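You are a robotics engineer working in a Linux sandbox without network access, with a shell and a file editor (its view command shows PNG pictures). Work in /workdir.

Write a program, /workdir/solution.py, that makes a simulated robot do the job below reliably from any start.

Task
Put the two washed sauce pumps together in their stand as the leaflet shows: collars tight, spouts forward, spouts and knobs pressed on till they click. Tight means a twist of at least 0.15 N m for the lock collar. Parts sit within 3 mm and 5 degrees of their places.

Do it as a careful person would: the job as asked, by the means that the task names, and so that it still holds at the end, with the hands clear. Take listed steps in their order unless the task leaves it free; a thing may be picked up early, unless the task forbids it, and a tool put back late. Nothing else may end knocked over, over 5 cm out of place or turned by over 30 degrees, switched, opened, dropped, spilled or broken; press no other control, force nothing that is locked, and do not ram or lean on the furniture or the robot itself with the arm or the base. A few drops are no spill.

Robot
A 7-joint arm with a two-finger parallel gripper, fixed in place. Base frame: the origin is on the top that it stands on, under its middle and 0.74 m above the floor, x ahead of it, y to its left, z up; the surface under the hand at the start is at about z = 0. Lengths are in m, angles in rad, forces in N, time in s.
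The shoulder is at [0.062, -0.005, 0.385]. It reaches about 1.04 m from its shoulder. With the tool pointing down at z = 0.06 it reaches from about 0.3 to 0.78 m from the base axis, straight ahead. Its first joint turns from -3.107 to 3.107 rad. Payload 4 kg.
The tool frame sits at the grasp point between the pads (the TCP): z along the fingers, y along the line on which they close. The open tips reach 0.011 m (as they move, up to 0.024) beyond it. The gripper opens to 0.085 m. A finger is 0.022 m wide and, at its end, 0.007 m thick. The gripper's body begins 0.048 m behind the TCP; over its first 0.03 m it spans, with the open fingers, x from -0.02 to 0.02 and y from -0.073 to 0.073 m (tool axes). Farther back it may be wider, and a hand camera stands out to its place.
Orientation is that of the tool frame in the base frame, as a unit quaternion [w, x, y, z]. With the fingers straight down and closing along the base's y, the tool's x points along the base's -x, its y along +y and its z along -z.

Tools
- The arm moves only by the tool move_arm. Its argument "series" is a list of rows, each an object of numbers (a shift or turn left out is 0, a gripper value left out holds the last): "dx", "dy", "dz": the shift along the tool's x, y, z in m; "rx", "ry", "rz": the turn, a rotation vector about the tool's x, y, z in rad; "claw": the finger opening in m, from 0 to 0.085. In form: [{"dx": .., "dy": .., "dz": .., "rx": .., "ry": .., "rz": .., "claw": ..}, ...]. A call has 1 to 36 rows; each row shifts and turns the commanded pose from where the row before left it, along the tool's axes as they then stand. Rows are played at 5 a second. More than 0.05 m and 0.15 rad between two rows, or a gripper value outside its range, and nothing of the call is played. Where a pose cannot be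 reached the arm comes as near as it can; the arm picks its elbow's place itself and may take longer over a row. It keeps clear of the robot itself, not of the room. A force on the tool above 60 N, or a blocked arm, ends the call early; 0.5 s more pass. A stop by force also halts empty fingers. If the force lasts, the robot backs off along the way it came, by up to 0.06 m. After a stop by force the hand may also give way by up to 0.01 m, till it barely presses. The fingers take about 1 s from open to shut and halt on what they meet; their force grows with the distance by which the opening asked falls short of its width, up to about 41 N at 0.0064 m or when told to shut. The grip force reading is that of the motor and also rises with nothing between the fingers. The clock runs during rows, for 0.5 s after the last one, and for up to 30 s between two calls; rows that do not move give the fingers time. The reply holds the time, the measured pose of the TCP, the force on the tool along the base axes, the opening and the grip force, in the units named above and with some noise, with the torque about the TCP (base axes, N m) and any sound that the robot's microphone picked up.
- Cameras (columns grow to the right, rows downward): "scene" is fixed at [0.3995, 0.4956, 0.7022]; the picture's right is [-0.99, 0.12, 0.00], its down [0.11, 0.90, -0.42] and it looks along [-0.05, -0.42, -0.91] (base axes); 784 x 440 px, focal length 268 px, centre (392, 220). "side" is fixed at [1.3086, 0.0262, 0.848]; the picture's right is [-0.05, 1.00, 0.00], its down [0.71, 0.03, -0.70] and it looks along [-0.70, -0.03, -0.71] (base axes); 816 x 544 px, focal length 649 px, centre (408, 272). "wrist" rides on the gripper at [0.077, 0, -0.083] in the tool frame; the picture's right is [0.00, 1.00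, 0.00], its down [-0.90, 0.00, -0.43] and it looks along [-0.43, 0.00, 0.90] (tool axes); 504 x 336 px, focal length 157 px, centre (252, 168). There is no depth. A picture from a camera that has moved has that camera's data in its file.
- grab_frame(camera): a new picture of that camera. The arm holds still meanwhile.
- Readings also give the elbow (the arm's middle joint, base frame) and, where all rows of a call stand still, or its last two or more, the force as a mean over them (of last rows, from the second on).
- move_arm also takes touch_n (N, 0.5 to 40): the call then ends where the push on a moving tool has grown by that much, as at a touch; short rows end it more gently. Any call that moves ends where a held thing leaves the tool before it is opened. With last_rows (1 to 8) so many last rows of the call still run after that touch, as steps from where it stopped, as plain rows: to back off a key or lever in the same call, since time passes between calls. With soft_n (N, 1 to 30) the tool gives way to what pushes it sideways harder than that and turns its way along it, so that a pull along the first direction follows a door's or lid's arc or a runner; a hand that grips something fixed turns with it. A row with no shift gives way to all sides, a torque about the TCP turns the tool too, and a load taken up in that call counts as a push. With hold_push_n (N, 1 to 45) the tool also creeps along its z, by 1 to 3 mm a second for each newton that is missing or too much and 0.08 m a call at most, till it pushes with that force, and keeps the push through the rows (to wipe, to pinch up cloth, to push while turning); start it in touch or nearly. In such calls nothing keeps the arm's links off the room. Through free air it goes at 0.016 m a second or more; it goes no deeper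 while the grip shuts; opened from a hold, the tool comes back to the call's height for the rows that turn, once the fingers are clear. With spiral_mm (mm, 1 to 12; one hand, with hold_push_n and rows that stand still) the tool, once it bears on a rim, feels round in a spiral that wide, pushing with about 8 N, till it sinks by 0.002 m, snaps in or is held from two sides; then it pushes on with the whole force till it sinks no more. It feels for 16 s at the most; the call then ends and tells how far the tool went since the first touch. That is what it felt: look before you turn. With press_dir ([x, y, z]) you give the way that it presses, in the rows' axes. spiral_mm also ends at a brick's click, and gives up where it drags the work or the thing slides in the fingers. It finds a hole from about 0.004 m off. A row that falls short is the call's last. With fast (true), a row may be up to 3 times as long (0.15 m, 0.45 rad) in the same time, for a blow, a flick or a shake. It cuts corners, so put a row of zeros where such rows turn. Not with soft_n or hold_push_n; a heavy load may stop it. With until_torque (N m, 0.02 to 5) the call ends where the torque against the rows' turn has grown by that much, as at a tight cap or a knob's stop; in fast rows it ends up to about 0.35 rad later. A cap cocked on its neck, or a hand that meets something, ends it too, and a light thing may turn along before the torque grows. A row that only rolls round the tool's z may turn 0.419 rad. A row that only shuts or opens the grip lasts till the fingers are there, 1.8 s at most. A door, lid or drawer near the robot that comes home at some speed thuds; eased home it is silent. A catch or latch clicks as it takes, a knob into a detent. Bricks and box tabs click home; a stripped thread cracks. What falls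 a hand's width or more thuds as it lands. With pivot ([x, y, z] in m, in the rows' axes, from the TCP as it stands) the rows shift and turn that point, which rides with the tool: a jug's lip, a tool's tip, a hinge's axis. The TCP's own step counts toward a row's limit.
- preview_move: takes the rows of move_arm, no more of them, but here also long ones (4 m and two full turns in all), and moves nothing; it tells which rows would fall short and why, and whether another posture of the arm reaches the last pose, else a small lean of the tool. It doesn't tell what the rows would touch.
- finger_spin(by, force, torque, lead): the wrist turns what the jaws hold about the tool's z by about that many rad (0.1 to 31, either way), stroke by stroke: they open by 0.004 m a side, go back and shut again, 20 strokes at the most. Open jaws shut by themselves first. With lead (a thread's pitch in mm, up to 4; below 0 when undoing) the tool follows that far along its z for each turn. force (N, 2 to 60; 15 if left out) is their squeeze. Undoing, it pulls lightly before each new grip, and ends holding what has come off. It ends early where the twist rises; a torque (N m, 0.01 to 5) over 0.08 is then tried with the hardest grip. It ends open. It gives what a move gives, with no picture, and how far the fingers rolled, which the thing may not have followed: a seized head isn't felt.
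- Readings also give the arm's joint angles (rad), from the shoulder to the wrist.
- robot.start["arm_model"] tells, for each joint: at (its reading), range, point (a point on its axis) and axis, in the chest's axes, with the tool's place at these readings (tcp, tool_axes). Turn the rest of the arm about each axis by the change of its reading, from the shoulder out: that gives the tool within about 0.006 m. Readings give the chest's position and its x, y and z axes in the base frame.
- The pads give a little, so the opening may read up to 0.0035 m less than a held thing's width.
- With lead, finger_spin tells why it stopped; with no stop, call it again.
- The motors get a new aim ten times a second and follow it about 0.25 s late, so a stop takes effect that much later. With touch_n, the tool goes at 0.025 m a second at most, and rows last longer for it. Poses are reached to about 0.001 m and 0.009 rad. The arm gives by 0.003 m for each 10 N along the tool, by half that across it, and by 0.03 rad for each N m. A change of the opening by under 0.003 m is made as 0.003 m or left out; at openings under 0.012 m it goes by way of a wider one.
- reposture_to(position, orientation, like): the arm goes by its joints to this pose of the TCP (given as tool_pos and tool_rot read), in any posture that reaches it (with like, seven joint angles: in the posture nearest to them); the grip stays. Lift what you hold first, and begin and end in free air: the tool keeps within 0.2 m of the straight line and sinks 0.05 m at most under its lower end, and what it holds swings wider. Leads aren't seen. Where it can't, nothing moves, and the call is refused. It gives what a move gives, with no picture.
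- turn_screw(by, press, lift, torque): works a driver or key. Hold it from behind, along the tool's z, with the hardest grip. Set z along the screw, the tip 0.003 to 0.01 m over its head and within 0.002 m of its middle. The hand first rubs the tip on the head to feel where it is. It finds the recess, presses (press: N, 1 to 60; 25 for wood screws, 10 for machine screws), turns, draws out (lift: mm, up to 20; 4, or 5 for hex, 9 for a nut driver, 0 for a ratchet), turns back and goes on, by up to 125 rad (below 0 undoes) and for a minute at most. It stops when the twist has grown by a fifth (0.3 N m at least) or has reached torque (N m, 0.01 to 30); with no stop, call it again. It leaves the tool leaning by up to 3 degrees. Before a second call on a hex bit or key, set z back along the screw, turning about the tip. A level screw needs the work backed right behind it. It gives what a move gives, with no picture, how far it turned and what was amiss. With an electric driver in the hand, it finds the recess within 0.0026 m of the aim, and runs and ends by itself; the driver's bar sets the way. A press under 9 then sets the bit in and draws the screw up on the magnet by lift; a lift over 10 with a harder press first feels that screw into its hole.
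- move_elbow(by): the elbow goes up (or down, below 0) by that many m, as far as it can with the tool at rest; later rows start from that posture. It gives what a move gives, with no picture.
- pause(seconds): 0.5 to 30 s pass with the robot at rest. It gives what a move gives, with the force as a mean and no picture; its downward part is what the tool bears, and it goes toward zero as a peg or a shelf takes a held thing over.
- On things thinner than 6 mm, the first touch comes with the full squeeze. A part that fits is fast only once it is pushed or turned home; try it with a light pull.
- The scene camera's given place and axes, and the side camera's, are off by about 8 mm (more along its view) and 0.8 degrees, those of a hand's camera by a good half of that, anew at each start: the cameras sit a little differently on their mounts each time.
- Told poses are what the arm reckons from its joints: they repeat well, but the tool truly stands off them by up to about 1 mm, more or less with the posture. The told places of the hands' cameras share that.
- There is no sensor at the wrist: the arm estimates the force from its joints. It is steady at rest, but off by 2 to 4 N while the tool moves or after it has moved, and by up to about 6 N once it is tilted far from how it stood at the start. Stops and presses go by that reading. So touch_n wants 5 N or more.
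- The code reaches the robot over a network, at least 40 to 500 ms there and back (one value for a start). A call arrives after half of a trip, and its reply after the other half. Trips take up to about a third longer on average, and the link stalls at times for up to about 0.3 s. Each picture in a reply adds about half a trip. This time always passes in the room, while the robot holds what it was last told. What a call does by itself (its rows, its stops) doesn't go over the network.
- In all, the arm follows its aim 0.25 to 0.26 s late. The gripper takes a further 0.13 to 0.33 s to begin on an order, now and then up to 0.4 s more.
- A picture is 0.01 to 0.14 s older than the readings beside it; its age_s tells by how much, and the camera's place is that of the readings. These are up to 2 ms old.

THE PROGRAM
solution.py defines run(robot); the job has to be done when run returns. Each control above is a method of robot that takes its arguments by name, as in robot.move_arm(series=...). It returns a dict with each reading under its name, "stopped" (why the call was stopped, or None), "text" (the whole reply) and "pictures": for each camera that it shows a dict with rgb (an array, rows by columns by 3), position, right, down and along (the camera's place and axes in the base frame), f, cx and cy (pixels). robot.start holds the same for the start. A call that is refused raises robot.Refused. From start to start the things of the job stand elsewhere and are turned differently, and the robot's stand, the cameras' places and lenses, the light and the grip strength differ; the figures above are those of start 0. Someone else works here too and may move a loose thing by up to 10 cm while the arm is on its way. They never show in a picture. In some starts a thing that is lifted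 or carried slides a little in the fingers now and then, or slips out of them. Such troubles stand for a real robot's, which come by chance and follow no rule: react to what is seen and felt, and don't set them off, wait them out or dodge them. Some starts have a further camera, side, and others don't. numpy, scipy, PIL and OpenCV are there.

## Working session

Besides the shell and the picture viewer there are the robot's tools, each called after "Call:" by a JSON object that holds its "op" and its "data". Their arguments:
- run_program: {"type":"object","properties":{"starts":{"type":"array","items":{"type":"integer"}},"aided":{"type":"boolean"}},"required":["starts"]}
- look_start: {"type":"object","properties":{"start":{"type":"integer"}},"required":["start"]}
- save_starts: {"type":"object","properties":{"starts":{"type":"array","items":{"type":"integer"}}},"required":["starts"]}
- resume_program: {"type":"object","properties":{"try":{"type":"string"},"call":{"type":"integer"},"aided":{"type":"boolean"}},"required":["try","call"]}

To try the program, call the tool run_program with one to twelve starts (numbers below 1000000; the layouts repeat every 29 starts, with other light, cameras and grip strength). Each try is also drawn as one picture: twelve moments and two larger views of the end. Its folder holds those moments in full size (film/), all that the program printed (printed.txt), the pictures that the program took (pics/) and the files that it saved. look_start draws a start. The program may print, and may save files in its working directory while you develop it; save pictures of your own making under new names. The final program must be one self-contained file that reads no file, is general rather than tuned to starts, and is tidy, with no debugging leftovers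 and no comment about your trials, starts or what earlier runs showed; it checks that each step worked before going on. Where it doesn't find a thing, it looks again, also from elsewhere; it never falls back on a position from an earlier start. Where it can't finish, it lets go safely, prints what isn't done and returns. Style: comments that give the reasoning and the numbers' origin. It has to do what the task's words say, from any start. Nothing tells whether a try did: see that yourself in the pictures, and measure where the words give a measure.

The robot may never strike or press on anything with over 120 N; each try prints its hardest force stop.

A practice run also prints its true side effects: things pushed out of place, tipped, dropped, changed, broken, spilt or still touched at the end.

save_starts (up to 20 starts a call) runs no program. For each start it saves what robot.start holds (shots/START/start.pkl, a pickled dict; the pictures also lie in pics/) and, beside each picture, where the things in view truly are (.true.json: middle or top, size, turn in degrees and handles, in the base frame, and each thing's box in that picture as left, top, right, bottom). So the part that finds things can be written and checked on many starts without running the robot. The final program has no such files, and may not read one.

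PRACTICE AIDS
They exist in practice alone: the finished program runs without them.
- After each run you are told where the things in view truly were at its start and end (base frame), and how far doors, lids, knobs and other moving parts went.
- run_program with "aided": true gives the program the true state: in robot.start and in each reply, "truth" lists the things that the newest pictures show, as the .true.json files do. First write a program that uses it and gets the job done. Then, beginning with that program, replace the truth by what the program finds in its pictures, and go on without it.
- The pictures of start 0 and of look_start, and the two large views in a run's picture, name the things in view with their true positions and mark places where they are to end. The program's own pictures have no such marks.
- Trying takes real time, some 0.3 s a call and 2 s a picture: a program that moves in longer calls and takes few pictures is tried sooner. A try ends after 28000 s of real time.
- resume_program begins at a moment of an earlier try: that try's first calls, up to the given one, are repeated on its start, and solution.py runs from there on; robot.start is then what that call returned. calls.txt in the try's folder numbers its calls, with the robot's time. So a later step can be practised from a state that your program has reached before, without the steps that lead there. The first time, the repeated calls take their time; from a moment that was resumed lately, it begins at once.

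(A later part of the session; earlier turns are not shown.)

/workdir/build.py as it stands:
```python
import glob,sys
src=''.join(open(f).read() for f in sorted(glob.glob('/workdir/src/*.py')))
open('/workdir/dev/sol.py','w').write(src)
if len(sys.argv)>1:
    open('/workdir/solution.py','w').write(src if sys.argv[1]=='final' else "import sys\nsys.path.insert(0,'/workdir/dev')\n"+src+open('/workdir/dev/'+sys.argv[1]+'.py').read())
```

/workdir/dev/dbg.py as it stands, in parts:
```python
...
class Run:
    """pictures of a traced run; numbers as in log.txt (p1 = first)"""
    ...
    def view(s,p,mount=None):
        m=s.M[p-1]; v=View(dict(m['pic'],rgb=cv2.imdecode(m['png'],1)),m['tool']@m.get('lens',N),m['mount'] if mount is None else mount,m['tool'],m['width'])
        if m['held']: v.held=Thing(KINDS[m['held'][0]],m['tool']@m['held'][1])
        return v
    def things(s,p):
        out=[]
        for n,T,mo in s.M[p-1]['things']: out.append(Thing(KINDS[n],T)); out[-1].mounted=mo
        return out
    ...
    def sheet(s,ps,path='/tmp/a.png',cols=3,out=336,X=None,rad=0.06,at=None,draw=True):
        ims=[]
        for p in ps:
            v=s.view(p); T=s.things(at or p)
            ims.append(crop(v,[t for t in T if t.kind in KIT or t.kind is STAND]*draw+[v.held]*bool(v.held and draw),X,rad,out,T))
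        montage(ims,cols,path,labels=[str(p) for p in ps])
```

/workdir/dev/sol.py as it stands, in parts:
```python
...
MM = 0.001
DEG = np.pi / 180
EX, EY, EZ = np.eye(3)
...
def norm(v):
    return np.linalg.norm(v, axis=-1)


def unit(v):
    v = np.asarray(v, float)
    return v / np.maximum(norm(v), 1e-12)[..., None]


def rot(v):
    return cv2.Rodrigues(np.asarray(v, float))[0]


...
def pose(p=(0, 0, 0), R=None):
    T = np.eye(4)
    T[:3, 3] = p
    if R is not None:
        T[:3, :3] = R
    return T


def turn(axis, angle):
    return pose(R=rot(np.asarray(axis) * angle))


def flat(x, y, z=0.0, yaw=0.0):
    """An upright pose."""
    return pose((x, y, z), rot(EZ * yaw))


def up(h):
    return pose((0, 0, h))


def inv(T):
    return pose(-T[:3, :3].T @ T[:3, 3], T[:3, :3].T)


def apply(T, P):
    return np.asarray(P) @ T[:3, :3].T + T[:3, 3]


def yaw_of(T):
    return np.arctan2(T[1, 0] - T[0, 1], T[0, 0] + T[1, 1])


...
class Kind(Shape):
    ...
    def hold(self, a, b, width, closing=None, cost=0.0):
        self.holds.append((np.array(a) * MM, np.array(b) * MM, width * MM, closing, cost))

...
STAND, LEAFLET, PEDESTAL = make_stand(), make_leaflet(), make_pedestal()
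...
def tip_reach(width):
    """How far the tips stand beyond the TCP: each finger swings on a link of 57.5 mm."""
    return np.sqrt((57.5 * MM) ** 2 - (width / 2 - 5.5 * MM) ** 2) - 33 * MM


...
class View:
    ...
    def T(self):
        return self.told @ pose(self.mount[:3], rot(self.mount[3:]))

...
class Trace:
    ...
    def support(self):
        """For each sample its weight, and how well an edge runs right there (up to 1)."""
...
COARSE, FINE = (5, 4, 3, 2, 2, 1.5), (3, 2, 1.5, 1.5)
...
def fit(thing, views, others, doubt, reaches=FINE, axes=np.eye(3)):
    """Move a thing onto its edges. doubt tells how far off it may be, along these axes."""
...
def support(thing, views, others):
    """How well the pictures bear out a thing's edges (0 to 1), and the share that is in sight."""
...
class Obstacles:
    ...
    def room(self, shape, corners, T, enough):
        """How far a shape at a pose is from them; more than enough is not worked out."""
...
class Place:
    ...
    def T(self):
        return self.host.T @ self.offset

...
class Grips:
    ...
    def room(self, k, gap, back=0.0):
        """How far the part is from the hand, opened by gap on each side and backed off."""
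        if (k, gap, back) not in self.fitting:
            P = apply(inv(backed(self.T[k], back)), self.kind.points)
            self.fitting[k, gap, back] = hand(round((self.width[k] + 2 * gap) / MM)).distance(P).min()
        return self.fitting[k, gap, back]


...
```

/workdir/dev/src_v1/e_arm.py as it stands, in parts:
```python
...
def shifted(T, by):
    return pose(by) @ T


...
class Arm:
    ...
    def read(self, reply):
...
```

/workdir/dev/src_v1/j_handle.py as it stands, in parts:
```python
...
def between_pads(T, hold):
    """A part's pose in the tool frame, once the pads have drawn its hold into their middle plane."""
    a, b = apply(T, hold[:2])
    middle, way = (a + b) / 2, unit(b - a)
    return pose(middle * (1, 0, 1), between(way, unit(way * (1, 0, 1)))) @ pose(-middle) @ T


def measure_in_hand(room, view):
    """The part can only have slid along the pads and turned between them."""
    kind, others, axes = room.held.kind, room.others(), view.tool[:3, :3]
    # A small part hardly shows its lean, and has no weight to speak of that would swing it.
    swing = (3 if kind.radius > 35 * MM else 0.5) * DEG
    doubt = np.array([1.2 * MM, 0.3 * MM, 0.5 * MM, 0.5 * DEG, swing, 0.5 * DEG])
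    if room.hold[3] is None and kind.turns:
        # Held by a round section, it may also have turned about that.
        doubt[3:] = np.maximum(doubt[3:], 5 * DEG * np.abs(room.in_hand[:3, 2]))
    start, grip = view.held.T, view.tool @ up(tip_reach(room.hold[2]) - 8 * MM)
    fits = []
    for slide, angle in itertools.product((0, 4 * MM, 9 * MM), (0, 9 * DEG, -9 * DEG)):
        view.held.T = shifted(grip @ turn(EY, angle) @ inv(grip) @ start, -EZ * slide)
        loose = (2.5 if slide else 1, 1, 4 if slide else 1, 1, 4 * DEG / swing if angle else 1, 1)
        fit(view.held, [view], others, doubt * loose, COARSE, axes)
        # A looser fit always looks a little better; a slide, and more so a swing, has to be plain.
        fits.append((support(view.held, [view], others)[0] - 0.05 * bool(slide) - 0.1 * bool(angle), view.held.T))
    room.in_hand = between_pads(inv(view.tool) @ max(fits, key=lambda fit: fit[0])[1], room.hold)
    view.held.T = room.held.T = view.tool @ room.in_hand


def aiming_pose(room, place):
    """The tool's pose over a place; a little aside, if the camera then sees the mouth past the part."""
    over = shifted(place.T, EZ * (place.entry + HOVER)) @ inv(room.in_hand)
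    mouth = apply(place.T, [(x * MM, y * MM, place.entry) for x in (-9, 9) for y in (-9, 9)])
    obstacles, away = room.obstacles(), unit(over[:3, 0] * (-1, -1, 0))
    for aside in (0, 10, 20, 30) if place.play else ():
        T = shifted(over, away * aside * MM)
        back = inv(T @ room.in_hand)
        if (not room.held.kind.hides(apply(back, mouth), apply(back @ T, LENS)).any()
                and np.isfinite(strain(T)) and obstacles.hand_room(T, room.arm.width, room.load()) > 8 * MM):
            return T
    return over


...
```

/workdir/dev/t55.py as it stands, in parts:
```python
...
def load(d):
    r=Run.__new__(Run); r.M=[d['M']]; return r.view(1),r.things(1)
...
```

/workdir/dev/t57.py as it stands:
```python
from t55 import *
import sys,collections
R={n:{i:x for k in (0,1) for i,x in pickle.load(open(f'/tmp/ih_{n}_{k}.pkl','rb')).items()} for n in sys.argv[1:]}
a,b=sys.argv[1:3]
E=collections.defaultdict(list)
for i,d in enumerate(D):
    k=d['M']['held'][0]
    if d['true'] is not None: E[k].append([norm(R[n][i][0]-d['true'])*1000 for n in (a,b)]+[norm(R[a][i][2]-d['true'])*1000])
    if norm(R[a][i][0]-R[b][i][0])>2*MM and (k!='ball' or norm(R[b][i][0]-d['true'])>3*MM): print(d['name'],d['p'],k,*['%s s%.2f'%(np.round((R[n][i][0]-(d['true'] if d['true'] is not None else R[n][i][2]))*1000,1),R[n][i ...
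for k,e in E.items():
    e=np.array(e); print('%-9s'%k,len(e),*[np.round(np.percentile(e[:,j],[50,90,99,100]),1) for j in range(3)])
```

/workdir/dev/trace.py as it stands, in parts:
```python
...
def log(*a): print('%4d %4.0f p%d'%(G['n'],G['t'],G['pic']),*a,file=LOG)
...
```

```bash
cd /workdir && python3 - <<'E'
import re
s=open('src/j_handle.py').read()
a=s.index('def measure_in_hand'); b=s.index('def aiming_pose')
s=s[:a]+'''def measure_in_hand(room, view):
    """The part can only have turned between the pads, and slid along them the way that its weight
    pulls now, or did when it was lifted."""
    kind, others = room.held.kind, room.others()
    # A small part hardly shows its lean or how far off it is, and is too light to swing.
    large = kind.radius > 35 * MM
    swing, astray, lengths = (3, 2.5, (4, 9, 15)) if large else (0.5, 0.4, (4, 9))
    now, then = (unit(-T[2, :3] * (1, 0, 1)) for T in (view.tool, room.origin))
    slides = [(EZ, 0), *itertools.product([now] if now @ then > 0.9 else [now, then], lengths)]
    start, grip = view.held.T, view.tool @ up(tip_reach(room.hold[2]) - 8 * MM)
    fits = []
    for (down, slide), angle in itertools.product(slides, (0, 9, -9)):
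        axes = view.tool[:3, :3] @ np.array([np.cross(EY, down), EY, down]).T
        shift = np.array((astray, 0.3, 2) if slide else (1.2, 0.3, 0.5))
        lean = np.array((0.5, 4 if angle else swing, 0.5))
        if room.hold[3] is None and kind.turns:
            # Held by a round section, it may also have turned about that.
            lean = np.maximum(lean, 5 * np.abs(start[:3, 2] @ axes))
        view.held.T = shifted(grip @ turn(EY, angle * DEG) @ inv(grip) @ start, axes[:, 2] * slide * MM)
        fit(view.held, [view], others, np.r_[shift * MM, lean * DEG], COARSE, axes)
        # A looser fit can look better by nearly 0.1 for no reason; a slide or a swing has to beat that.
        fits.append((support(view.held, [view], others)[0] - 0.09 * bool(slide) - 0.1 * bool(angle), view.held.T))
    room.in_hand = between_pads(inv(view.tool) @ max(fits, key=lambda fit: fit[0])[1], room.hold)
    view.held.T = room.held.T = view.tool @ room.in_hand


'''+s[b:]
open('src/j_handle.py','w').write(s)
E
cp /tmp/ih_old_0.pkl /tmp/ih_was_0.pkl; cp /tmp/ih_old_1.pkl /tmp/ih_was_1.pkl; python3 build.py; cd dev; ./py t56.py old 0 & ./py t56.py old 1; wait; ./py t57.py was old | tail -22; cat ../src/e_arm.py
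```

```text
038_start195 47 cover [ 2.6  1.4 -3.6] s0.66 [0.4 0.8 0.7] s0.63 
038_start195 159 spout [-23.6  -4.5  11.7] s0.55 [-0.2  1.   0.1] s0.59 no truth
038_start195 170 spout [ 0.4  0.3 -8.2] s0.33 [ 0.1 -0.   0. ] s0.32 no truth
041_start1002 66 ball [-0.   2.3 -6.5] s0.41 [-2.4 -1.9 -1.2] s0.32 
041_start1007 152 spout [-23.4  -4.6  11.9] s0.55 [-0.2  1.   0.2] s0.61 no truth
041_start1007 163 spout [-2.4 -2.4 -7.7] s0.33 [ 0.1 -0.3  0. ] s0.26 no truth
041_start229 59 ball [-0.3  4.8 -8. ] s0.41 [-0.3  2.  -4.8] s0.37 
041_start232 140 spout [23.6  6.8 11.1] s0.23 [-0. -0.  0.] s0.61 no truth
042_start1008 36 jar [-17.1  17.6   5.7] s0.22 [-5.   5.5  3.6] s0.60 
042_start1008 53 jar [-73.4 -74.   -0.6] s0.15 [ 0.8  0.3 -0.3] s0.72 
042_start1010 41 cover [-0.2 -0.2 -0.7] s0.59 [ 0.7  0.7 -2.4] s0.59 
042_start1015 129 spout [23.7  6.8 10.8] s0.23 [-0.1  0.2 -0.3] s0.59 no truth
jar       110 [  0.9   1.6 104.9 105.2] [0.8 1.5 4.1 8.2] [ 0.9  1.6  5.6 25.2]
cover     131 [0.9 1.9 4.6 4.9] [0.9 1.7 4.4 4.9] [1.  2.8 6.  7.5]
ball      108 [ 3.   7.9 10.4 12.3] [1.3 2.4 4.  5.2] [1.1 1.8 3.4 6.2]
plunger   110 [1.1 2.  3.1 5.6] [1.1 2.  3.1 5.6] [1.2 2.1 2.9 5.2]
collar    108 [0.8 1.4 1.9 3.2] [0.8 1.4 1.9 3.2] [0.7 1.3 1.9 3.9]
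ring      107 [0.7 1.3 1.9 3.8] [0.7 1.3 1.9 3.8] [0.7 1.2 1.8 3. ]
red knob  53 [0.7 1.1 1.4 1.4] [0.7 1.1 1.4 1.4] [0.7 1.2 1.5 1.5]
valve     153 [0.8 1.4 2.5 7.9] [ 0.8  1.4  1.9 10.3] [0.7 1.1 1.9 9.8]
spout     117 [1.3 2.  3.1 3.2] [1.3 2.  3.1 3.2] [1.3 2.  3.7 3.9]
yellow knob 1 [0.9 0.9 0.9 0.9] [0.9 0.9 0.9 0.9] [1. 1. 1. 1.]


# ---------------------------------------------------------------------------
# The arm: what it reaches, and its moves.
# ---------------------------------------------------------------------------

class Trouble(Exception):
    """A step went wrong; looking again and starting the step anew may mend it."""


class Slipped(Trouble):
    """The part has left the hand."""


class Tangled(Trouble):
    """The arm's present posture doesn't let it go on."""


class Missing(Trouble):
    """A part was not found anywhere on the bench."""


# From the arm's model: the shoulder, and the lengths to elbow, wrist and TCP.
SHOULDER = np.array([0.06, 0, 0.385])
UPPER_ARM, FOREARM, HAND_LENGTH = 0.4208, 0.3143, 0.3095
# The elbow's range puts the wrist 0.244 to 0.735 m from the shoulder; some is kept to spare.
NEAREST, FARTHEST = 0.252, 0.725
DOWN = np.diag([-1.0, 1, -1])


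def to_chart(T):
    """A tool pose as the arm feels it: the wrist's radius and bearing, the TCP's height, and
    the tool's roll and lean against that bearing. The last joint's stop lies at roll 0, so a
    straight line between two such points never runs into it."""
    wrist = T[:3, 3] - HAND_LENGTH * T[:3, 2] - SHOULDER
    bearing = np.arctan2(wrist[1], wrist[0])
    R = rot(-bearing * EZ) @ T[:3, :3]
    lean = between(-EZ, R[:, 2])
    roll = yaw_of(lean.T @ R @ DOWN) % (2 * np.pi)
    return np.array([norm(wrist[:2]), bearing, T[2, 3], roll, *cv2.Rodrigues(lean)[0][:2, 0]])


def from_chart(point):
    """The inverse; a wrist out of reach is drawn in to the nearest radius that it has."""
    radius, bearing, height, roll = point[:4]
    R = rot(bearing * EZ) @ rot([*point[4:], 0]) @ rot(roll * EZ) @ DOWN
    rise = height - HAND_LENGTH * R[2, 2] - SHOULDER[2]
    limits = np.array([NEAREST - 4 * MM, FARTHEST + 4 * MM])
    radius = np.clip(radius, *np.sqrt(np.maximum(limits ** 2 - rise ** 2, 0)))
    p = SHOULDER + radius * np.array([np.cos(bearing), np.sin(bearing), 0]) + HAND_LENGTH * R[:, 2]
    return pose((p[0], p[1], height), R)


def wrist_and_elbow(T):
    """Where the two are at these tool poses, with the elbow as high as it goes."""
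    reach = T[..., :3, 3] - HAND_LENGTH * T[..., :3, 2] - SHOULDER
    far, out = norm(reach), unit(reach * (1, 1, 0))
    cosine = (UPPER_ARM ** 2 + far ** 2 - FOREARM ** 2) / (2 * UPPER_ARM * far)
    lift = (np.arcsin(reach[..., 2] / far) + np.arccos(np.clip(cosine, -1, 1)))[..., None]
    return SHOULDER + reach, SHOULDER + UPPER_ARM * (np.cos(lift) * out + np.sin(lift) * EZ)


def strain(T):
    """How awkward tool poses are with the elbow up: 0 for easy, infinite if out of reach."""
    wrist, elbow = wrist_and_elbow(T)
    far, forearm, side = norm(wrist - SHOULDER), unit(wrist - elbow), unit(np.cross(EZ, wrist - SHOULDER))
    Q = np.stack([np.cross(side, forearm), side, forearm], -2) @ T[..., :3, :3]
    bend = np.arccos(np.clip(Q[..., 2, 2], -1, 1))
    # Joints 5 and 7 share the twist. With the wrist nearly straight, joint 5 need not turn.
    twist = -np.arctan2(Q[..., 1, 0] - Q[..., 0, 1], Q[..., 0, 0] + Q[..., 1, 1])
    fifth = np.arctan2(-Q[..., 1, 2], np.abs(Q[..., 0, 2]) + 0.1) * np.sign(Q[..., 0, 2])
    seventh = np.maximum(np.abs(wrap(twist - np.pi) - fifth), np.abs(wrap(twist - np.pi)))

    def ramp(value, easy, limit):
        share = np.maximum((value - easy) / (limit - easy), 0)
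        return np.where(share > 1, np.inf, 2 * share ** 2)

    # Joint 6 ends at 2.04 rad and joint 7 at 3.05 rad.
    return (ramp(far, 0.67, FARTHEST) + ramp(far, 0.30, NEAREST) + ramp(bend, 1.6, 1.95)
            + ramp(seventh, 2.1, 2.8) + ramp(np.abs(fifth), 0.7, 2.2))


def shifted(T, by):
    return pose(by) @ T


def row_count(A, B, stride=0.046):
    """Rows needed between two poses: one may hold 0.05 m and 0.15 rad."""
    distance, angle = gap(A, B)
    return max(distance / stride, angle / 0.135)


def as_rows(T, poses):
    rows = []
    for goal in poses:
        step = inv(T) @ goal
        values = map(float, (*step[:3, 3], *rotvec(step[:3, :3])))
        rows.append(dict(zip(('dx', 'dy', 'dz', 'rx', 'ry', 'rz'), values)))
        T = goal
    return rows


class Arm:
    def __init__(self, robot):
        self.robot = robot
        self.mount = np.zeros(6)
        # Whether a click was heard since a part was last taken, and whether the fingers are told shut.
        self.clicked = self.shut = False
        self.read(robot.start)
        # The places told with the pictures are some mm off those that the tool's readings give.
        # The readings are what the arm moves by, so the camera's place is worked out from them.
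        self.lens = inv(self.T) @ told_pose(robot.start['pictures']['wrist'])

    def call(self, control, **arguments):
        try:
            return getattr(self.robot, control)(**arguments)
        except self.robot.Refused as refusal:
            raise Trouble(f'{control} was refused ({refusal})') from refusal

    def move(self, rows, **options):
        self.read(self.call('move_arm', series=rows, **options))

    def read(self, reply):
        turned = Rotation.from_quat(np.roll(reply['tool_rot'], -1)).as_matrix()
        self.T, self.angles = pose(reply['tool_pos'], turned), np.array(reply['joint angles'])
        self.width = min(max(reply['gripper_width'], 0), 0.085)
        self.reply, self.stop = reply, reply['stopped'] or ''
        self.clicked |= any(sound in str(reply.get('heard')) for sound in ('snap', 'click'))
        if 'left the tool' in self.stop:
            raise Slipped('the part slipped out of the fingers')

    def chart(self):
        """The present chart point; the last joint tells on which side of its stop it is."""
        point = to_chart(self.T)
        roll = self.angles[6] + np.pi
        point[3] += 2 * np.pi * round((roll - point[3]) / (2 * np.pi))
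        return point

    def play(self, poses, claw=None, **options):
        """Go through poses that lie a row apart. A touch that was asked for ends it quietly."""
        for first in range(0, len(poses), 36):
            rows = as_rows(self.T, poses[first:first + 36])
            if claw is not None:
                rows[0]['claw'] = float(claw)
            self.move(rows, **options)
            if self.stop and 'as was asked' in self.stop:
                return
            if self.stop:
                raise Trouble(f'the arm was stopped ({self.stop})')
            if any('out of reach' in key for key in self.reply):
                raise Tangled('a pose was out of reach')

    def follow(self, path, claw=None, stride=0.046):
        """Go along a path from the present pose, easing in and out."""
        path = [self.T] + list(path)
        marks = np.cumsum([0] + [row_count(a, b, stride) + 1e-6 for a, b in zip(path, path[1:])])
        speeds = np.r_[0.5, np.ones(int(np.ceil(max(marks[-1] - 1.2, 0)))), 0.5, 0.2]
        places = np.interp(np.cumsum(speeds) / speeds.sum() * marks[-1], marks, range(len(path)))
        places = [(min(int(p), len(path) - 2), p) for p in places]
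        self.play([blend(path[k], path[k + 1], p - k) for k, p in places], claw)

    def foresee(self, path):
        """Where the elbow would be along a path, and the joints' angles at its end. The arm turns
        its joints as little as it can."""
        model, chest = self.robot.start['arm_model'], np.array(self.reply['chest position'])
        angles, elbows = self.angles, []
        for goal in path:
            for _ in range(2):
                motion, points, axes = pose(chest), [], []
                for point, axis, angle in zip(np.array(model['point']), unit(model['axis']), angles - model['at']):
                    points.append(apply(motion, point))
                    axes.append(motion[:3, :3] @ axis)
                    motion = motion @ pose(point) @ turn(axis, angle) @ pose(-point)
                T = motion @ pose(model['tcp'], np.transpose(model['tool_axes']))
                rates = np.hstack([np.cross(axes, T[:3, 3] - points), axes]).T
                error = np.r_[(goal - T)[:3, 3], rotvec(goal[:3, :3] @ T[:3, :3].T)]
                angles = angles + rates.T @ np.linalg.solve(rates @ rates.T + 1e-4 * np.eye(6), error)
            elbows.append(points[3])
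        return np.array(elbows), angles

    def settle(self, T):
        """A move ends about 1 mm off; small moves that follow take most of that out."""
        for _ in range(3):
            distance, angle = gap(self.T, T)
            if distance < 0.35 * MM and angle < 0.3 * DEG:
                return
            self.follow([T]) if row_count(self.T, T) > 0.2 else self.play([T])

    def feel(self, T, force=8):
        """Creep towards a pose; whether something stopped the tool on the way."""
        count = int(np.ceil(row_count(self.T, T, 4 * MM)))
        self.play([blend(self.T, T, (k + 1) / count) for k in range(count)], touch_n=force)
        return bool(self.stop)

    def jaws(self, opening):
        self.shut = opening == 0
        self.move([{'claw': float(opening)}])

    def press(self, forces):
        """Push straight down, harder each time, until something clicks; then ease off."""
        idle = self.reply['force'][2]
        down = [float(v) for v in self.T[:3, :3].T @ -EZ]
        for force in forces:
            if self.clicked:
                break
            if force <= 45:
                self.move([{'dz': 0.0}] * 9, hold_push_n=force, press_dir=down)
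            else:
                # Beyond what the robot holds by itself: the arm gives by 0.3 mm or more a newton.
                lacking = force - (self.reply['force'][2] - idle)
                self.move(as_rows(self.T, [shifted(self.T, -EZ * np.clip(lacking, 0, 12) * 0.3 * MM)] * 4))
        for _ in range(4):
            load = self.reply['force'][2] - idle
            if load > 7:
                self.play([shifted(self.T, EZ * load * 0.25 * MM)])

    def spin(self, **arguments):
        """Turn what is in the fingers, stroke by stroke; whether it came to the twist asked for."""
        self.read(self.call('finger_spin', **arguments))
        return 'rose to the torque' in self.stop

    def can_follow(self, path):
        """Ask the robot whether it would keep to a path; it knows its own elbow best."""
        pick = np.unique(np.linspace(0, len(path) - 1, 30).round().astype(int))
        with contextlib.suppress(Trouble):
            rows = as_rows(self.T, [path[k] for k in pick])
            return 'would fall short' not in self.call('preview_move', series=rows)
        return False

    def snap(self):
        """A picture from the hand, once that has come to rest."""
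        self.read(self.call('pause', seconds=0.5))
        picture = self.call('grab_frame', camera='wrist')['pictures']['wrist']
        return View(picture, self.T @ self.lens, self.mount, self.T, self.width)
```

```bash
cd /workdir && cat > dev/t52.py <<'E'
from dbg import *
import sys
rows=[];SE=[]
for d in sorted(sum([glob.glob('/workdir/runs/%s_*'%a) for a in sys.argv[1:]],[])):
    r=Run(d.split('/')[-1]); n=len(r.M)
    S=[t for t in r.things(n) if t.kind is STAND][0]
    yaw=round(yaw_of(S.T)/DEG/45)*45*DEG; p=rot(-yaw*EZ)@S.T[:3,3]*1000
    q=np.array([round((p[0]-35.2)/50)*50+35.2,round((p[1]-10)/50)*50+10,0]); T=flat(0,0,0,yaw)@pose(q/1000); SE.append((p-q)[:2])
    tr=r.M[-1]['truth']
    out=[]
    for name,x in (('sauce jar',0),('pump cover',0),('pump plunger',-18),('outlet valve',33),('sauce spout',57.2)):
        for t in tr or []:
            if t['name']==name and t['centre'][2]>0.05:
                p=apply(inv(T),t['centre'])*1000
                e=np.array([p[0]-x,p[1]-48*np.sign(p[1])]); out.append('%s(%.1f %.1f)'%(name.split()[1][:3],*e)); rows.append((name,e*(1,np.sign(p[1]))))
    print(d[-13:],np.round(SE[-1],1),*out)
print(np.mean(SE,0),np.std(SE,0))
for n in ('sauce jar','pump cover','pump plunger','outlet valve','sauce spout'):
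    e=np.array([e for k,e in rows if k==n]); print(n,np.round(e.mean(0),2),np.round(e.std(0),2),np.round(np.percentile(norm(e),[50,90,100]),1))
E
dev/py t52.py 038 039 041 042 | cut -c1-150 | tail -24
```

```text
/039_start231 [0.2 0.3] jar(1.4 -0.2) jar(0.7 -1.1) cov(0.7 0.5) cov(0.7 -1.1) plu(0.3 -1.1) plu(0.3 0.5) val(0.2 0.5) val(-0.5 -1.8) spo(0.0 -1.1)
041_start1001 [ 0.2 -0.3] jar(0.2 0.5) jar(0.9 -0.4) cov(0.2 0.5) cov(0.9 -1.8) plu(1.2 -1.1) plu(-0.2 0.5) val(0.4 -1.7) val(1.8 -1.8) spo(1.7 -1.8)
041_start1002 [-1.2 -0.2] jar(-0.5 -0.2) jar(0.2 -1.1) cov(0.2 -1.1) cov(0.2 -0.9) plu(-0.2 -1.1) plu(-0.9 -0.2) val(-0.3 -1.1) val(0.4 -1.7) spo(0.2 
041_start1003 [0.3 0.4] jar(0.9 -0.4) jar(0.2 0.5) cov(-0.5 1.2) cov(1.6 0.3) plu(1.2 0.3) plu(-0.9 1.2) val(-1.0 1.2) val(1.8 -0.4) spo(1.0 0.3)
041_start1007 [-0.  -0.2] jar(-0.0 -0.7) jar(0.7 -0.2) cov(-0.0 -0.7) cov(1.4 -0.9) plu(0.3 -0.2) plu(-0.4 -0.7) val(0.2 -1.4) val(1.6 -0.2) spo(0.8 0
/041_start229 [-0.1  0.1] jar(0.9 -0.2) jar(0.9 -0.4) cov(0.2 0.5) cov(1.6 -1.1) plu(1.2 -1.1) plu(-0.9 -0.2) val(-0.3 0.5) val(1.8 -0.4) spo(1.7 -0.4
/041_start232 [-0.5 -0.1] jar(-0.7 0.0) jar(0.7 1.2) cov(-0.7 0.0) cov(-0.0 0.5) plu(0.3 -0.2) plu(-0.4 0.7) val(-0.5 0.5) val(0.2 0.0) spo(0.0 1.2)
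/041_start240 [-0.4  0.2] jar(0.2 0.5) jar(0.9 1.0) cov(-0.5 -0.2) cov(0.9 1.0) plu(1.2 0.3) plu(0.5 -0.2) val(1.1 1.8) val(0.4 -0.2) spo(1.0 1.8)
042_start1008 [-0.1 -0. ] jar(0.9 0.7) jar(0.9 0.5) cov(1.6 -0.0) cov(1.6 1.2) plu(1.2 1.2) plu(0.5 0.7) val(1.8 0.7) val(1.8 0.5) spo(1.0 1.2)
042_start1009 [-0.5  0. ] jar(0.8 1.0) jar(0.8 1.0) cov(0.8 0.0) cov(1.8 1.0) plu(1.8 0.0) plu(1.8 1.0) val(1.8 2.0) val(1.8 0.0) spo(1.6 1.0)
042_start1010 [-0.1  0.4] jar(0.9 -0.2) jar(0.9 -0.4) cov(1.6 0.5) cov(1.6 -1.1) plu(1.2 -1.1) plu(1.2 0.5) val(1.8 1.0) val(1.1 0.5) spo(1.0 0.3)
042_start1011 [-1.   0.1] jar(-1.0 0.7) jar(0.4 -0.9) cov(-1.0 0.7) cov(0.4 -0.9) plu(-0.0 -0.9) plu(-1.4 0.7) val(0.6 -0.2) val(-0.8 1.4) spo(0.5 -0.
042_start1012 [0.3 0. ] jar(0.9 -0.2) jar(0.9 -0.4) cov(0.9 -0.2) cov(1.6 -1.1) plu(1.9 -0.4) plu(0.5 -0.2) val(1.1 -0.9) val(1.1 -1.1) spo(1.7 -0.4)
042_start1013 [-0.2  0. ] jar(0.9 -0.2) jar(-0.5 -0.4) cov(2.3 -0.2) cov(-1.2 0.3) plu(-0.9 1.0) plu(1.2 0.5) val(-1.0 -0.4) val(1.8 -0.2) spo(-0.5 0.
042_start1014 [-0.4  0.4] jar(1.4 -0.2) jar(-0.7 0.3) cov(1.4 -0.2) cov(-0.0 1.0) plu(0.3 0.3) plu(1.0 -0.2) val(1.6 0.5) val(0.2 0.3) spo(0.0 1.7)
042_start1015 [-0.3  0.4] jar(-0.0 0.7) jar(0.7 1.2) cov(-1.4 0.7) cov(0.7 1.2) plu(1.0 2.0) plu(-1.1 1.4) val(0.9 2.0) val(-1.2 1.4) spo(0.8 0.5)
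042_start1016 [-0.8  0.5] jar(-0.5 -0.2) jar(0.9 -0.4) cov(-1.9 -0.2) cov(1.6 0.3) plu(0.5 -0.4) plu(-1.6 0.5) val(1.1 0.3) val(-1.7 -0.9) spo(1.0 0.3
042_start1017 [-0.8  0.1] jar(0.8 -0.0) jar(0.8 -1.0) cov(0.8 -1.0) cov(-0.2 -1.0) plu(0.8 -1.0) plu(-0.2 -1.0) val(0.8 -1.0) val(0.8 -2.0) spo(0.6 -2
[-0.10456988  0.25472355] [0.42551607 0.332051  ]
sauce jar [0.57 0.18] [0.54 0.68] [1.  1.4 1.6]
pump cover [0.71 0.31] [0.9  0.84] [1.3 2.  2.7]
pump plunger [0.5  0.32] [0.9  0.83] [1.3 2.  2.2]
outlet valve [0.71 0.27] [0.98 1.11] [1.6 2.2 2.7]
sauce spout [0.71 0.28] [0.77 0.96] [1.1 2.1 2.6]
```

```bash
cd /workdir && python3 - <<'E'
import glob,re,collections,numpy as np
D=collections.defaultdict(list)
for f in sorted(glob.glob('runs/04[012]_*/log.txt')):
    kind=None
    for l in open(f):
        m=re.search(r'inhand ([a-z ]+) \[',l)
        if m: kind=m[1]
        if ' plan ' in l and '->' in l: host=l.split('->')[1].strip()
        if ' aim ' in l: n0=int(l.split()[0])
        m=re.search(r'short (\S+) off \[(.*)\]',l)
        if m: D[kind,host[:12]].append((int(l.split()[0])-n0,float(m[1]),np.linalg.norm([float(x) for x in m[2].split()]),f.split('/')[1][4:]+':'+l.split()[2]))
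for k,v in sorted(D.items()):
    if k[1]in('cover','stand','jar','cover rest t'):
        n=np.array([x[0] for x in v]); print(k,len(v),'calls',np.percentile(n,[50,90,100]),'short',np.round(np.percentile([x[1] for x in v],[0,50,100]),1),'searched',[(x[0],round(float(x[2]),1),x[3]) for x in v if x[2]>1.6 or x[0]>np.median(n)+7])
E
grep -h "!!\|MAKE\|UNTANGLE \|ELBOW" runs/042*/log.txt | cut -c12-100 | sed 's/^[0-9]* *//' | sort | uniq -c | sort -rn | head -20; grep -h "collar high" runs/04*/log.txt | awk '{print $NF}' | sort -n | sed -n '1p;$p'
```

```text
('ball', 'cover') 34 calls [5. 5. 5.] short [-1.  -0.   1.1] searched []
('collar', 'cover') 34 calls [ 6. 11. 19.] short [-3.6 -0.4  0.4] searched [(16, 2.0, 'start1001:p102'), (11, 2.8, 'start232:p69'), (16, 1.9, 'start1012:p68'), (19, 1.4, 'start1013:p67'), (6, 1.7, 'start1013:p75')]
('cover', 'jar') 34 calls [ 5.   5.7 11. ] short [-1.2  0.2  2.7] searched [(5, 1.6, 'start1007:p31'), (6, 1.8, 'start232:p33'), (6, 2.1, 'start1009:p38'), (5, 1.6, 'start1011:p31')]
('jar', 'stand') 38 calls [ 5.  19.1 53. ] short [-0.7  0.1 49.9] searched [(53, 5.5, 'start232:p19'), (53, 7.0, 'start1008:p36'), (53, 5.9, 'start1008:p37'), (52, 6.1, 'start1008:p39')]
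('plunger', 'cover') 34 calls [6. 6. 6.] short [-1.8 -0.4  0.7] searched []
('red knob', 'cover') 17 calls [11. 13. 16.] short [-0.1  0.4  0.8] searched []
('ring', 'cover') 34 calls [5. 5. 6.] short [-0.9 -0.4  0.6] searched []
('spout', 'cover') 34 calls [ 5.  5. 15.] short [-1.4  0.7  1.8] searched [(15, 0.7, 'start232:p134')]
('spout', 'cover rest t') 20 calls [ 5.   5.5 10. ] short [-0.1  0.6  1.4] searched [(10, 1.7, 'start229:p143')]
('valve', 'cover') 34 calls [10. 11. 25.] short [-1.3 -0.8  0. ] searched [(25, 1.4, 'start1008:p142')]
('yellow knob', 'cover') 17 calls [11.  12.2 14. ] short [0.  0.5 0.7] searched []
      7 !! take the part slipped out of the fingers
      1 MAKE ROOM
-1.0
0.5
```

```bash
cd /workdir && sed -n 3,16p runs/041_start232/log.txt | cut -c1-150; sed -n '/^7[0-9] /p;/^8[0-9] /p;/^12[5-9] /p;/^13[0-9] /p' runs/041_start232/moves.txt | cut -c1-125; cat > dev/t50.py <<'E'
from dbg import *
r=Run('041_start232')
r.sheet([19,20,21],cols=3,out=336)
E
dev/py t50.py
```

```text
  61  118 p15 == jar in place red  real 251
  69  134 p17  seen jar [433.3 -140.8 62.3] y121 t0.4 err[0.3 0.2 0.3] b0.67
  71  142 p17  plan 0.4 w58 lean 0/0 open 80/70 -> stand
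  78  155 p18  took jar [433.3 -140.6 62.2] y121 t0.3 err[0.3 0.4 0.2] moved [-0.1 0.2 -0.1] w58.0
  78  155 p18  way 13 foot [52, 67, 75, 82, 82, 82, 82, 86, 87]
  82  159 p19  inhand jar [457.0 -15.8 140.7] y135 t0.5 err[-1.0 0.2 -0.3] d [-0.3 0.0 -0.1] [ 0.  -0.4 -0. ] s0.42
  82  159 p19  aim mouth [-0.2 0.2 44.1] seat [-0.2 0.2 0.1]
 135  227 p19  short 8.4 off [4.2 -3.5]
 140  233 p20  inhand jar [455.7 -14.8 135.0] y135 t3.2 err[-0.3 -0.8 0.0] d [-2.8 -0.0 5.9] [ 0.  -3.1 -0. ] s0.49
 140  233 p20  aim mouth [1.0 -1.1 44.0] seat [1.0 -1.1 0.0]
 143  236 p21  inhand jar [457.3 -15.9 140.8] y135 t0.2 err[-0.7 0.1 -0.2] d [-0.0 -0.0 -0.1] [ 0.  -0.1 -0. ] s0.47
 143  236 p21  aim mouth [0.6 -0.3 44.0] seat [0.6 -0.3 -0.0]
 148  246 p21  short 0.9 off [0.8 -0.9]
 156  256 p23  measured
71 142.1 move_arm 22  [434.2 -140.3 174.3] F [1.9, 0.9, -1.3] M [-0.12, 0.12, -0.13] w80.3 e [0.28, -0.05, 0.74] j [2.0, -0.2
72 143.5 pause 0 {'seconds': 0.5} [434.2 -140.4 174.4] F [1.8, 1.0, -1.4] M [-0.13, 0.11, -0.13] w80.3 e [0.28, -0.06, 0.74] 
74 147.9 move_arm 14 {'touch_n': 11} [433.9 -140.3 121.0] F [0.8, -0.5, 1.4] M [0.16, 0.05, -0.1] w80.3 e [0.31, -0.07, 0.71]
75 149.0 move_arm 1  [433.4 -140.3 121.2] F [1.4, 0.3, 0.4] M [-0.13, -0.01, -0.17] w80.3 e [0.31, -0.07, 0.71] j [2.0, -0.2,
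76 150.2 move_arm 1  [433.7 -140.5 121.0] F [1.6, -0.1, 0.4] M [-0.09, 0.09, -0.14] w80.3 e [0.31, -0.07, 0.71] j [2.0, -0.2,
77 152.7 move_arm 1  [433.9 -140.6 121.2] F [1.6, 0.2, 2.9] M [-0.17, -0.03, -0.11] w58.0 e [0.31, -0.07, 0.71] j [2.0, -0.2,
78 154.6 move_arm 5  [434.3 -141.0 165.9] F [-0.1, -0.7, -3.3] M [0.24, -0.36, -0.04] w58.0 e [0.28, -0.06, 0.74] j [2.0, -0.
80 157.2 move_arm 6  [457.2 -15.8 199.9] F [1.1, -2.7, -0.5] M [0.53, -0.24, -0.17] w58.0 e [0.26, 0.0, 0.76] j [2.0, -0.1, 0
81 158.6 pause 0 {'seconds': 0.5} [457.2 -16.3 199.6] F [1.1, -2.7, -0.7] M [0.52, -0.25, -0.18] w58.0 e [0.26, 0.0, 0.75] j 
83 161.3 move_arm 4  [457.4 -16.2 168.0] F [0.4, 1.1, 0.7] M [-0.01, -0.14, 0.0] w58.0 e [0.28, 0.01, 0.74] j [2.0, -0.1, 0.6
84 162.5 move_arm 1  [457.4 -16.1 167.9] F [0.4, 1.1, 0.5] M [0.0, -0.16, -0.01] w58.0 e [0.28, 0.01, 0.74] j [2.0, -0.1, 0.6
85 166.0 move_arm 13 {'touch_n': 7} [457.6 -17.1 127.5] F [2.0, 1.1, 0.7] M [-0.01, 0.29, -0.1] w58.0 e [0.32, 0.0, 0.72] j [
86 167.1 move_arm 1  [456.8 -16.2 129.9] F [1.8, -0.5, -1.7] M [0.27, 0.19, -0.14] w58.0 e [0.32, 0.0, 0.72] j [2.0, -0.1, 0.
87 168.3 move_arm 1  [456.0 -14.4 129.9] F [3.5, -2.1, -1.1] M [0.16, 0.28, -0.17] w58.0 e [0.31, 0.01, 0.72] j [2.0, -0.1, 0
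88 169.4 move_arm 1  [456.0 -14.4 130.0] F [4.9, -2.9, -1.1] M [0.03, -0.06, -0.17] w58.0 e [0.31, 0.01, 0.72] j [2.0, -0.1, 
89 170.5 move_arm 1  [456.0 -14.7 130.1] F [6.7, -4.2, -2.0] M [-0.21, -0.1, -0.21] w58.0 e [0.31, 0.01, 0.72] j [2.0, -0.1, 
125 214.5 move_arm 4 {'touch_n': 7} [456.6 -12.7 127.8] F [1.0, 1.4, 0.3] M [-0.2, 0.05, -0.02] w58.0 e [0.32, 0.01, 0.72] j 
126 215.6 move_arm 1  [456.4 -12.8 130.7] F [-0.1, 1.9, -1.7] M [-0.19, -0.17, -0.16] w58.0 e [0.31, 0.01, 0.72] j [2.0, -0.1
127 216.8 move_arm 1  [454.9 -13.0 129.9] F [3.1, -1.2, -1.8] M [-0.34, -0.38, -0.26] w58.0 e [0.31, 0.01, 0.72] j [2.0, -0.1
128 217.9 move_arm 1  [454.7 -12.6 130.8] F [5.9, -2.9, -3.3] M [-0.39, -0.47, -0.39] w58.0 e [0.31, 0.01, 0.72] j [2.1, -0.1
129 219.0 move_arm 1  [454.7 -12.7 130.9] F [6.8, -4.3, -2.2] M [-0.5, -0.71, -0.44] w58.0 e [0.31, 0.01, 0.72] j [2.0, -0.1,
130 220.6 move_arm 4 {'touch_n': 7} [454.4 -13.2 128.5] F [2.0, -0.5, 0.4] M [-0.09, 0.08, -0.21] w58.0 e [0.32, 0.01, 0.72] 
131 221.7 move_arm 1  [454.3 -13.1 131.5] F [0.9, 0.1, -1.7] M [-0.21, 0.02, -0.26] w58.0 e [0.31, 0.01, 0.72] j [2.0, -0.1, 
132 223.2 move_arm 3  [457.3 -16.0 129.0] F [-4.9, 7.1, -0.9] M [0.09, 0.34, -0.19] w58.0 e [0.32, 0.0, 0.72] j [2.0, -0.2, 0
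133 224.4 move_arm 1  [460.3 -19.9 129.4] F [-5.5, 6.1, -0.8] M [0.31, 0.44, -0.14] w58.0 e [0.32, 0.0, 0.72] j [2.0, -0.1, 0
134 225.6 move_arm 1  [461.2 -20.0 130.3] F [-7.2, 5.9, 0.1] M [0.44, 0.34, 0.14] w58.0 e [0.32, 0.0, 0.72] j [2.0, -0.1, 0.5
135 227.1 move_arm 4 {'touch_n': 7} [461.3 -19.5 129.4] F [1.2, -1.0, 0.4] M [0.04, 0.05, -0.12] w58.0 e [0.32, 0.0, 0.72] j 
136 229.3 move_arm 6  [461.1 -19.5 200.1] F [2.0, 0.6, -1.6] M [-0.17, 0.16, -0.22] w58.0 e [0.26, 0.01, 0.75] j [2.0, -0.1, 
138 231.3 move_arm 3  [457.6 -17.2 200.2] F [1.0, -0.5, -1.2] M [0.21, -0.04, -0.16] w58.0 e [0.26, 0.01, 0.76] j [2.0, -0.1,
139 232.7 pause 0 {'seconds': 0.5} [457.6 -17.0 199.9] F [1.0, -0.9, -1.0] M [0.27, -0.05, -0.16] w58.0 e [0.26, 0.01, 0.75] 
```

View /tmp/a.png

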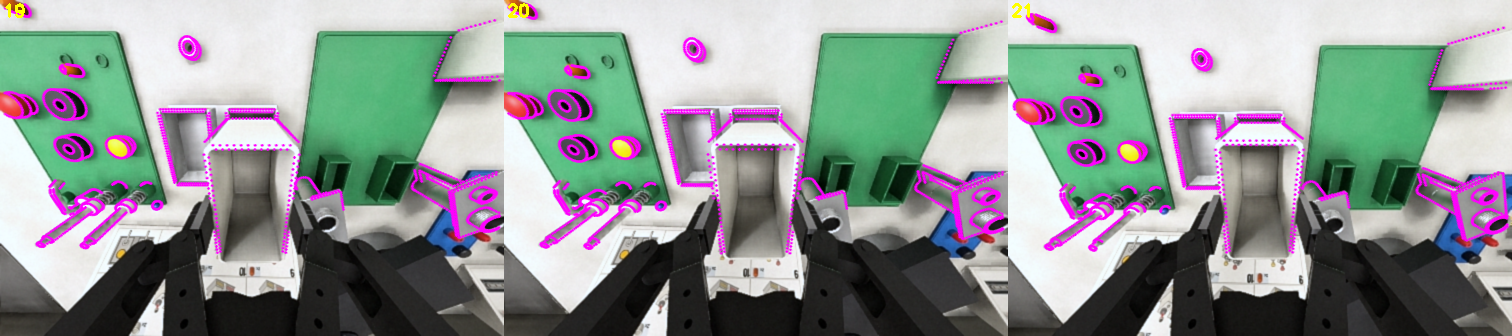

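```bash
cd /workdir && cat > dev/t59.py <<'E'
import pickle,glob,numpy as np,re
n=0
for d in sorted(glob.glob('/workdir/runs/03[14-9]_*')+glob.glob('/workdir/runs/04[12]_*')):
    try: M=pickle.load(open(d+'/meta.pkl','rb'))
    except Exception: continue
    if len(M)<40: continue
    n+=1; ev=[]; names=set()
    for p in range(1,len(M)):
        a,b=M[p-1]['truth'],M[p]['truth']
        if not a or not b: continue
        names|={t['name'] for t in b}
        if [t['name'] for t in a]!=[t['name'] for t in b]: continue
        for s,t in zip(a,b):
            c0,c1=np.array(s['centre']),np.array(t['centre'])
            tool=M[p-1]['tool'][:3,3]
            if np.linalg.norm(c1-c0)>0.012 and not M[p]['held'] and not M[p-1]['held'] and abs(c1[2]-c0[2])<0.012 and np.linalg.norm(tool-c0)>0.14: ev.append((p+1,s['name'],int(np.linalg.norm(c1-c0)*1000),'%.2f>%.2f'%(np.linalg.norm(tool-c0),np.linalg.norm(M[p]['tool'][:3,3]-c0))))
    if ev: print(d[-13:],ev)
print(n,names)
E
python3 dev/t59.py | cut -c1-150; python3 -c "
import json,glob
print({t['name'] for f in glob.glob('/workdir/shots/*/pics/*.true.json') for t in (lambda j: j if isinstance(j,list) else j.get('things',[]))(json.load(open(f)))})"
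```

```text
/034_start170 [(16, 'sauce jar', 30, '0.15>0.13')]
/037_start183 [(27, 'sauce jar', 52, '0.17>0.17')]
/041_start240 [(84, 'portion ring', 98, '0.26>0.08')]
67 {'pump plunger', 'outlet valve', 'sauce jar', 'valve ball', 'ketchup knob', 'lock collar', 'sauce spout', 'pump cover', 'portion ring'}
{'lock collar', 'portion ring', 'pump plunger', 'pump cover', 'mustard knob', 'ketchup knob', 'sauce jar', 'valve ball', 'outlet valve', 'sauce spout'}
```

```bash
cd /workdir && python3 build.py final && python3 -c "
import ast;s=open('solution.py').read();ast.parse(s)
L=s.split('\n');print(len(L),max(len(l) for l in L))
" && grep -n -i -E "trial|start [0-9]|earlier run|debug|open\(|pickle|imwrite|truth|TODO|runs? show" solution.py | head -20; cp solution.py dev/final_v2.py; md5sum solution.py; head -40 solution.py
```

```text
2975 117
03cb339802bdf4ce5deef7366458a638  solution.py
"""Put two sauce pumps together in their stand.

The hand's camera first surveys the bench. Each thing is found by fitting the edges of a simple
model to several pictures. The parts then go on in the leaflet's order: jar, cover, ball, plunger,
collar, ring, knob, valve, spout. A part is measured again before it is taken, once more in the
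fingers over its place, and last where it sits. Collars are turned to a set twist, and knobs and
spouts pushed till their click is heard. After trouble the hand is freed, and the step begun anew.
"""

import contextlib
import copy
import dataclasses
import functools
import heapq
import itertools

import numpy as np
import cv2
from scipy.optimize import linprog
from scipy.spatial import cKDTree
from scipy.spatial.transform import Rotation

MM = 0.001
DEG = np.pi / 180
EX, EY, EZ = np.eye(3)


# ---------------------------------------------------------------------------
# Rigid motions. A pose is a 4 x 4 matrix, in metres.
# ---------------------------------------------------------------------------

def norm(v):
    return np.linalg.norm(v, axis=-1)


def unit(v):
    v = np.asarray(v, float)
    return v / np.maximum(norm(v), 1e-12)[..., None]
```

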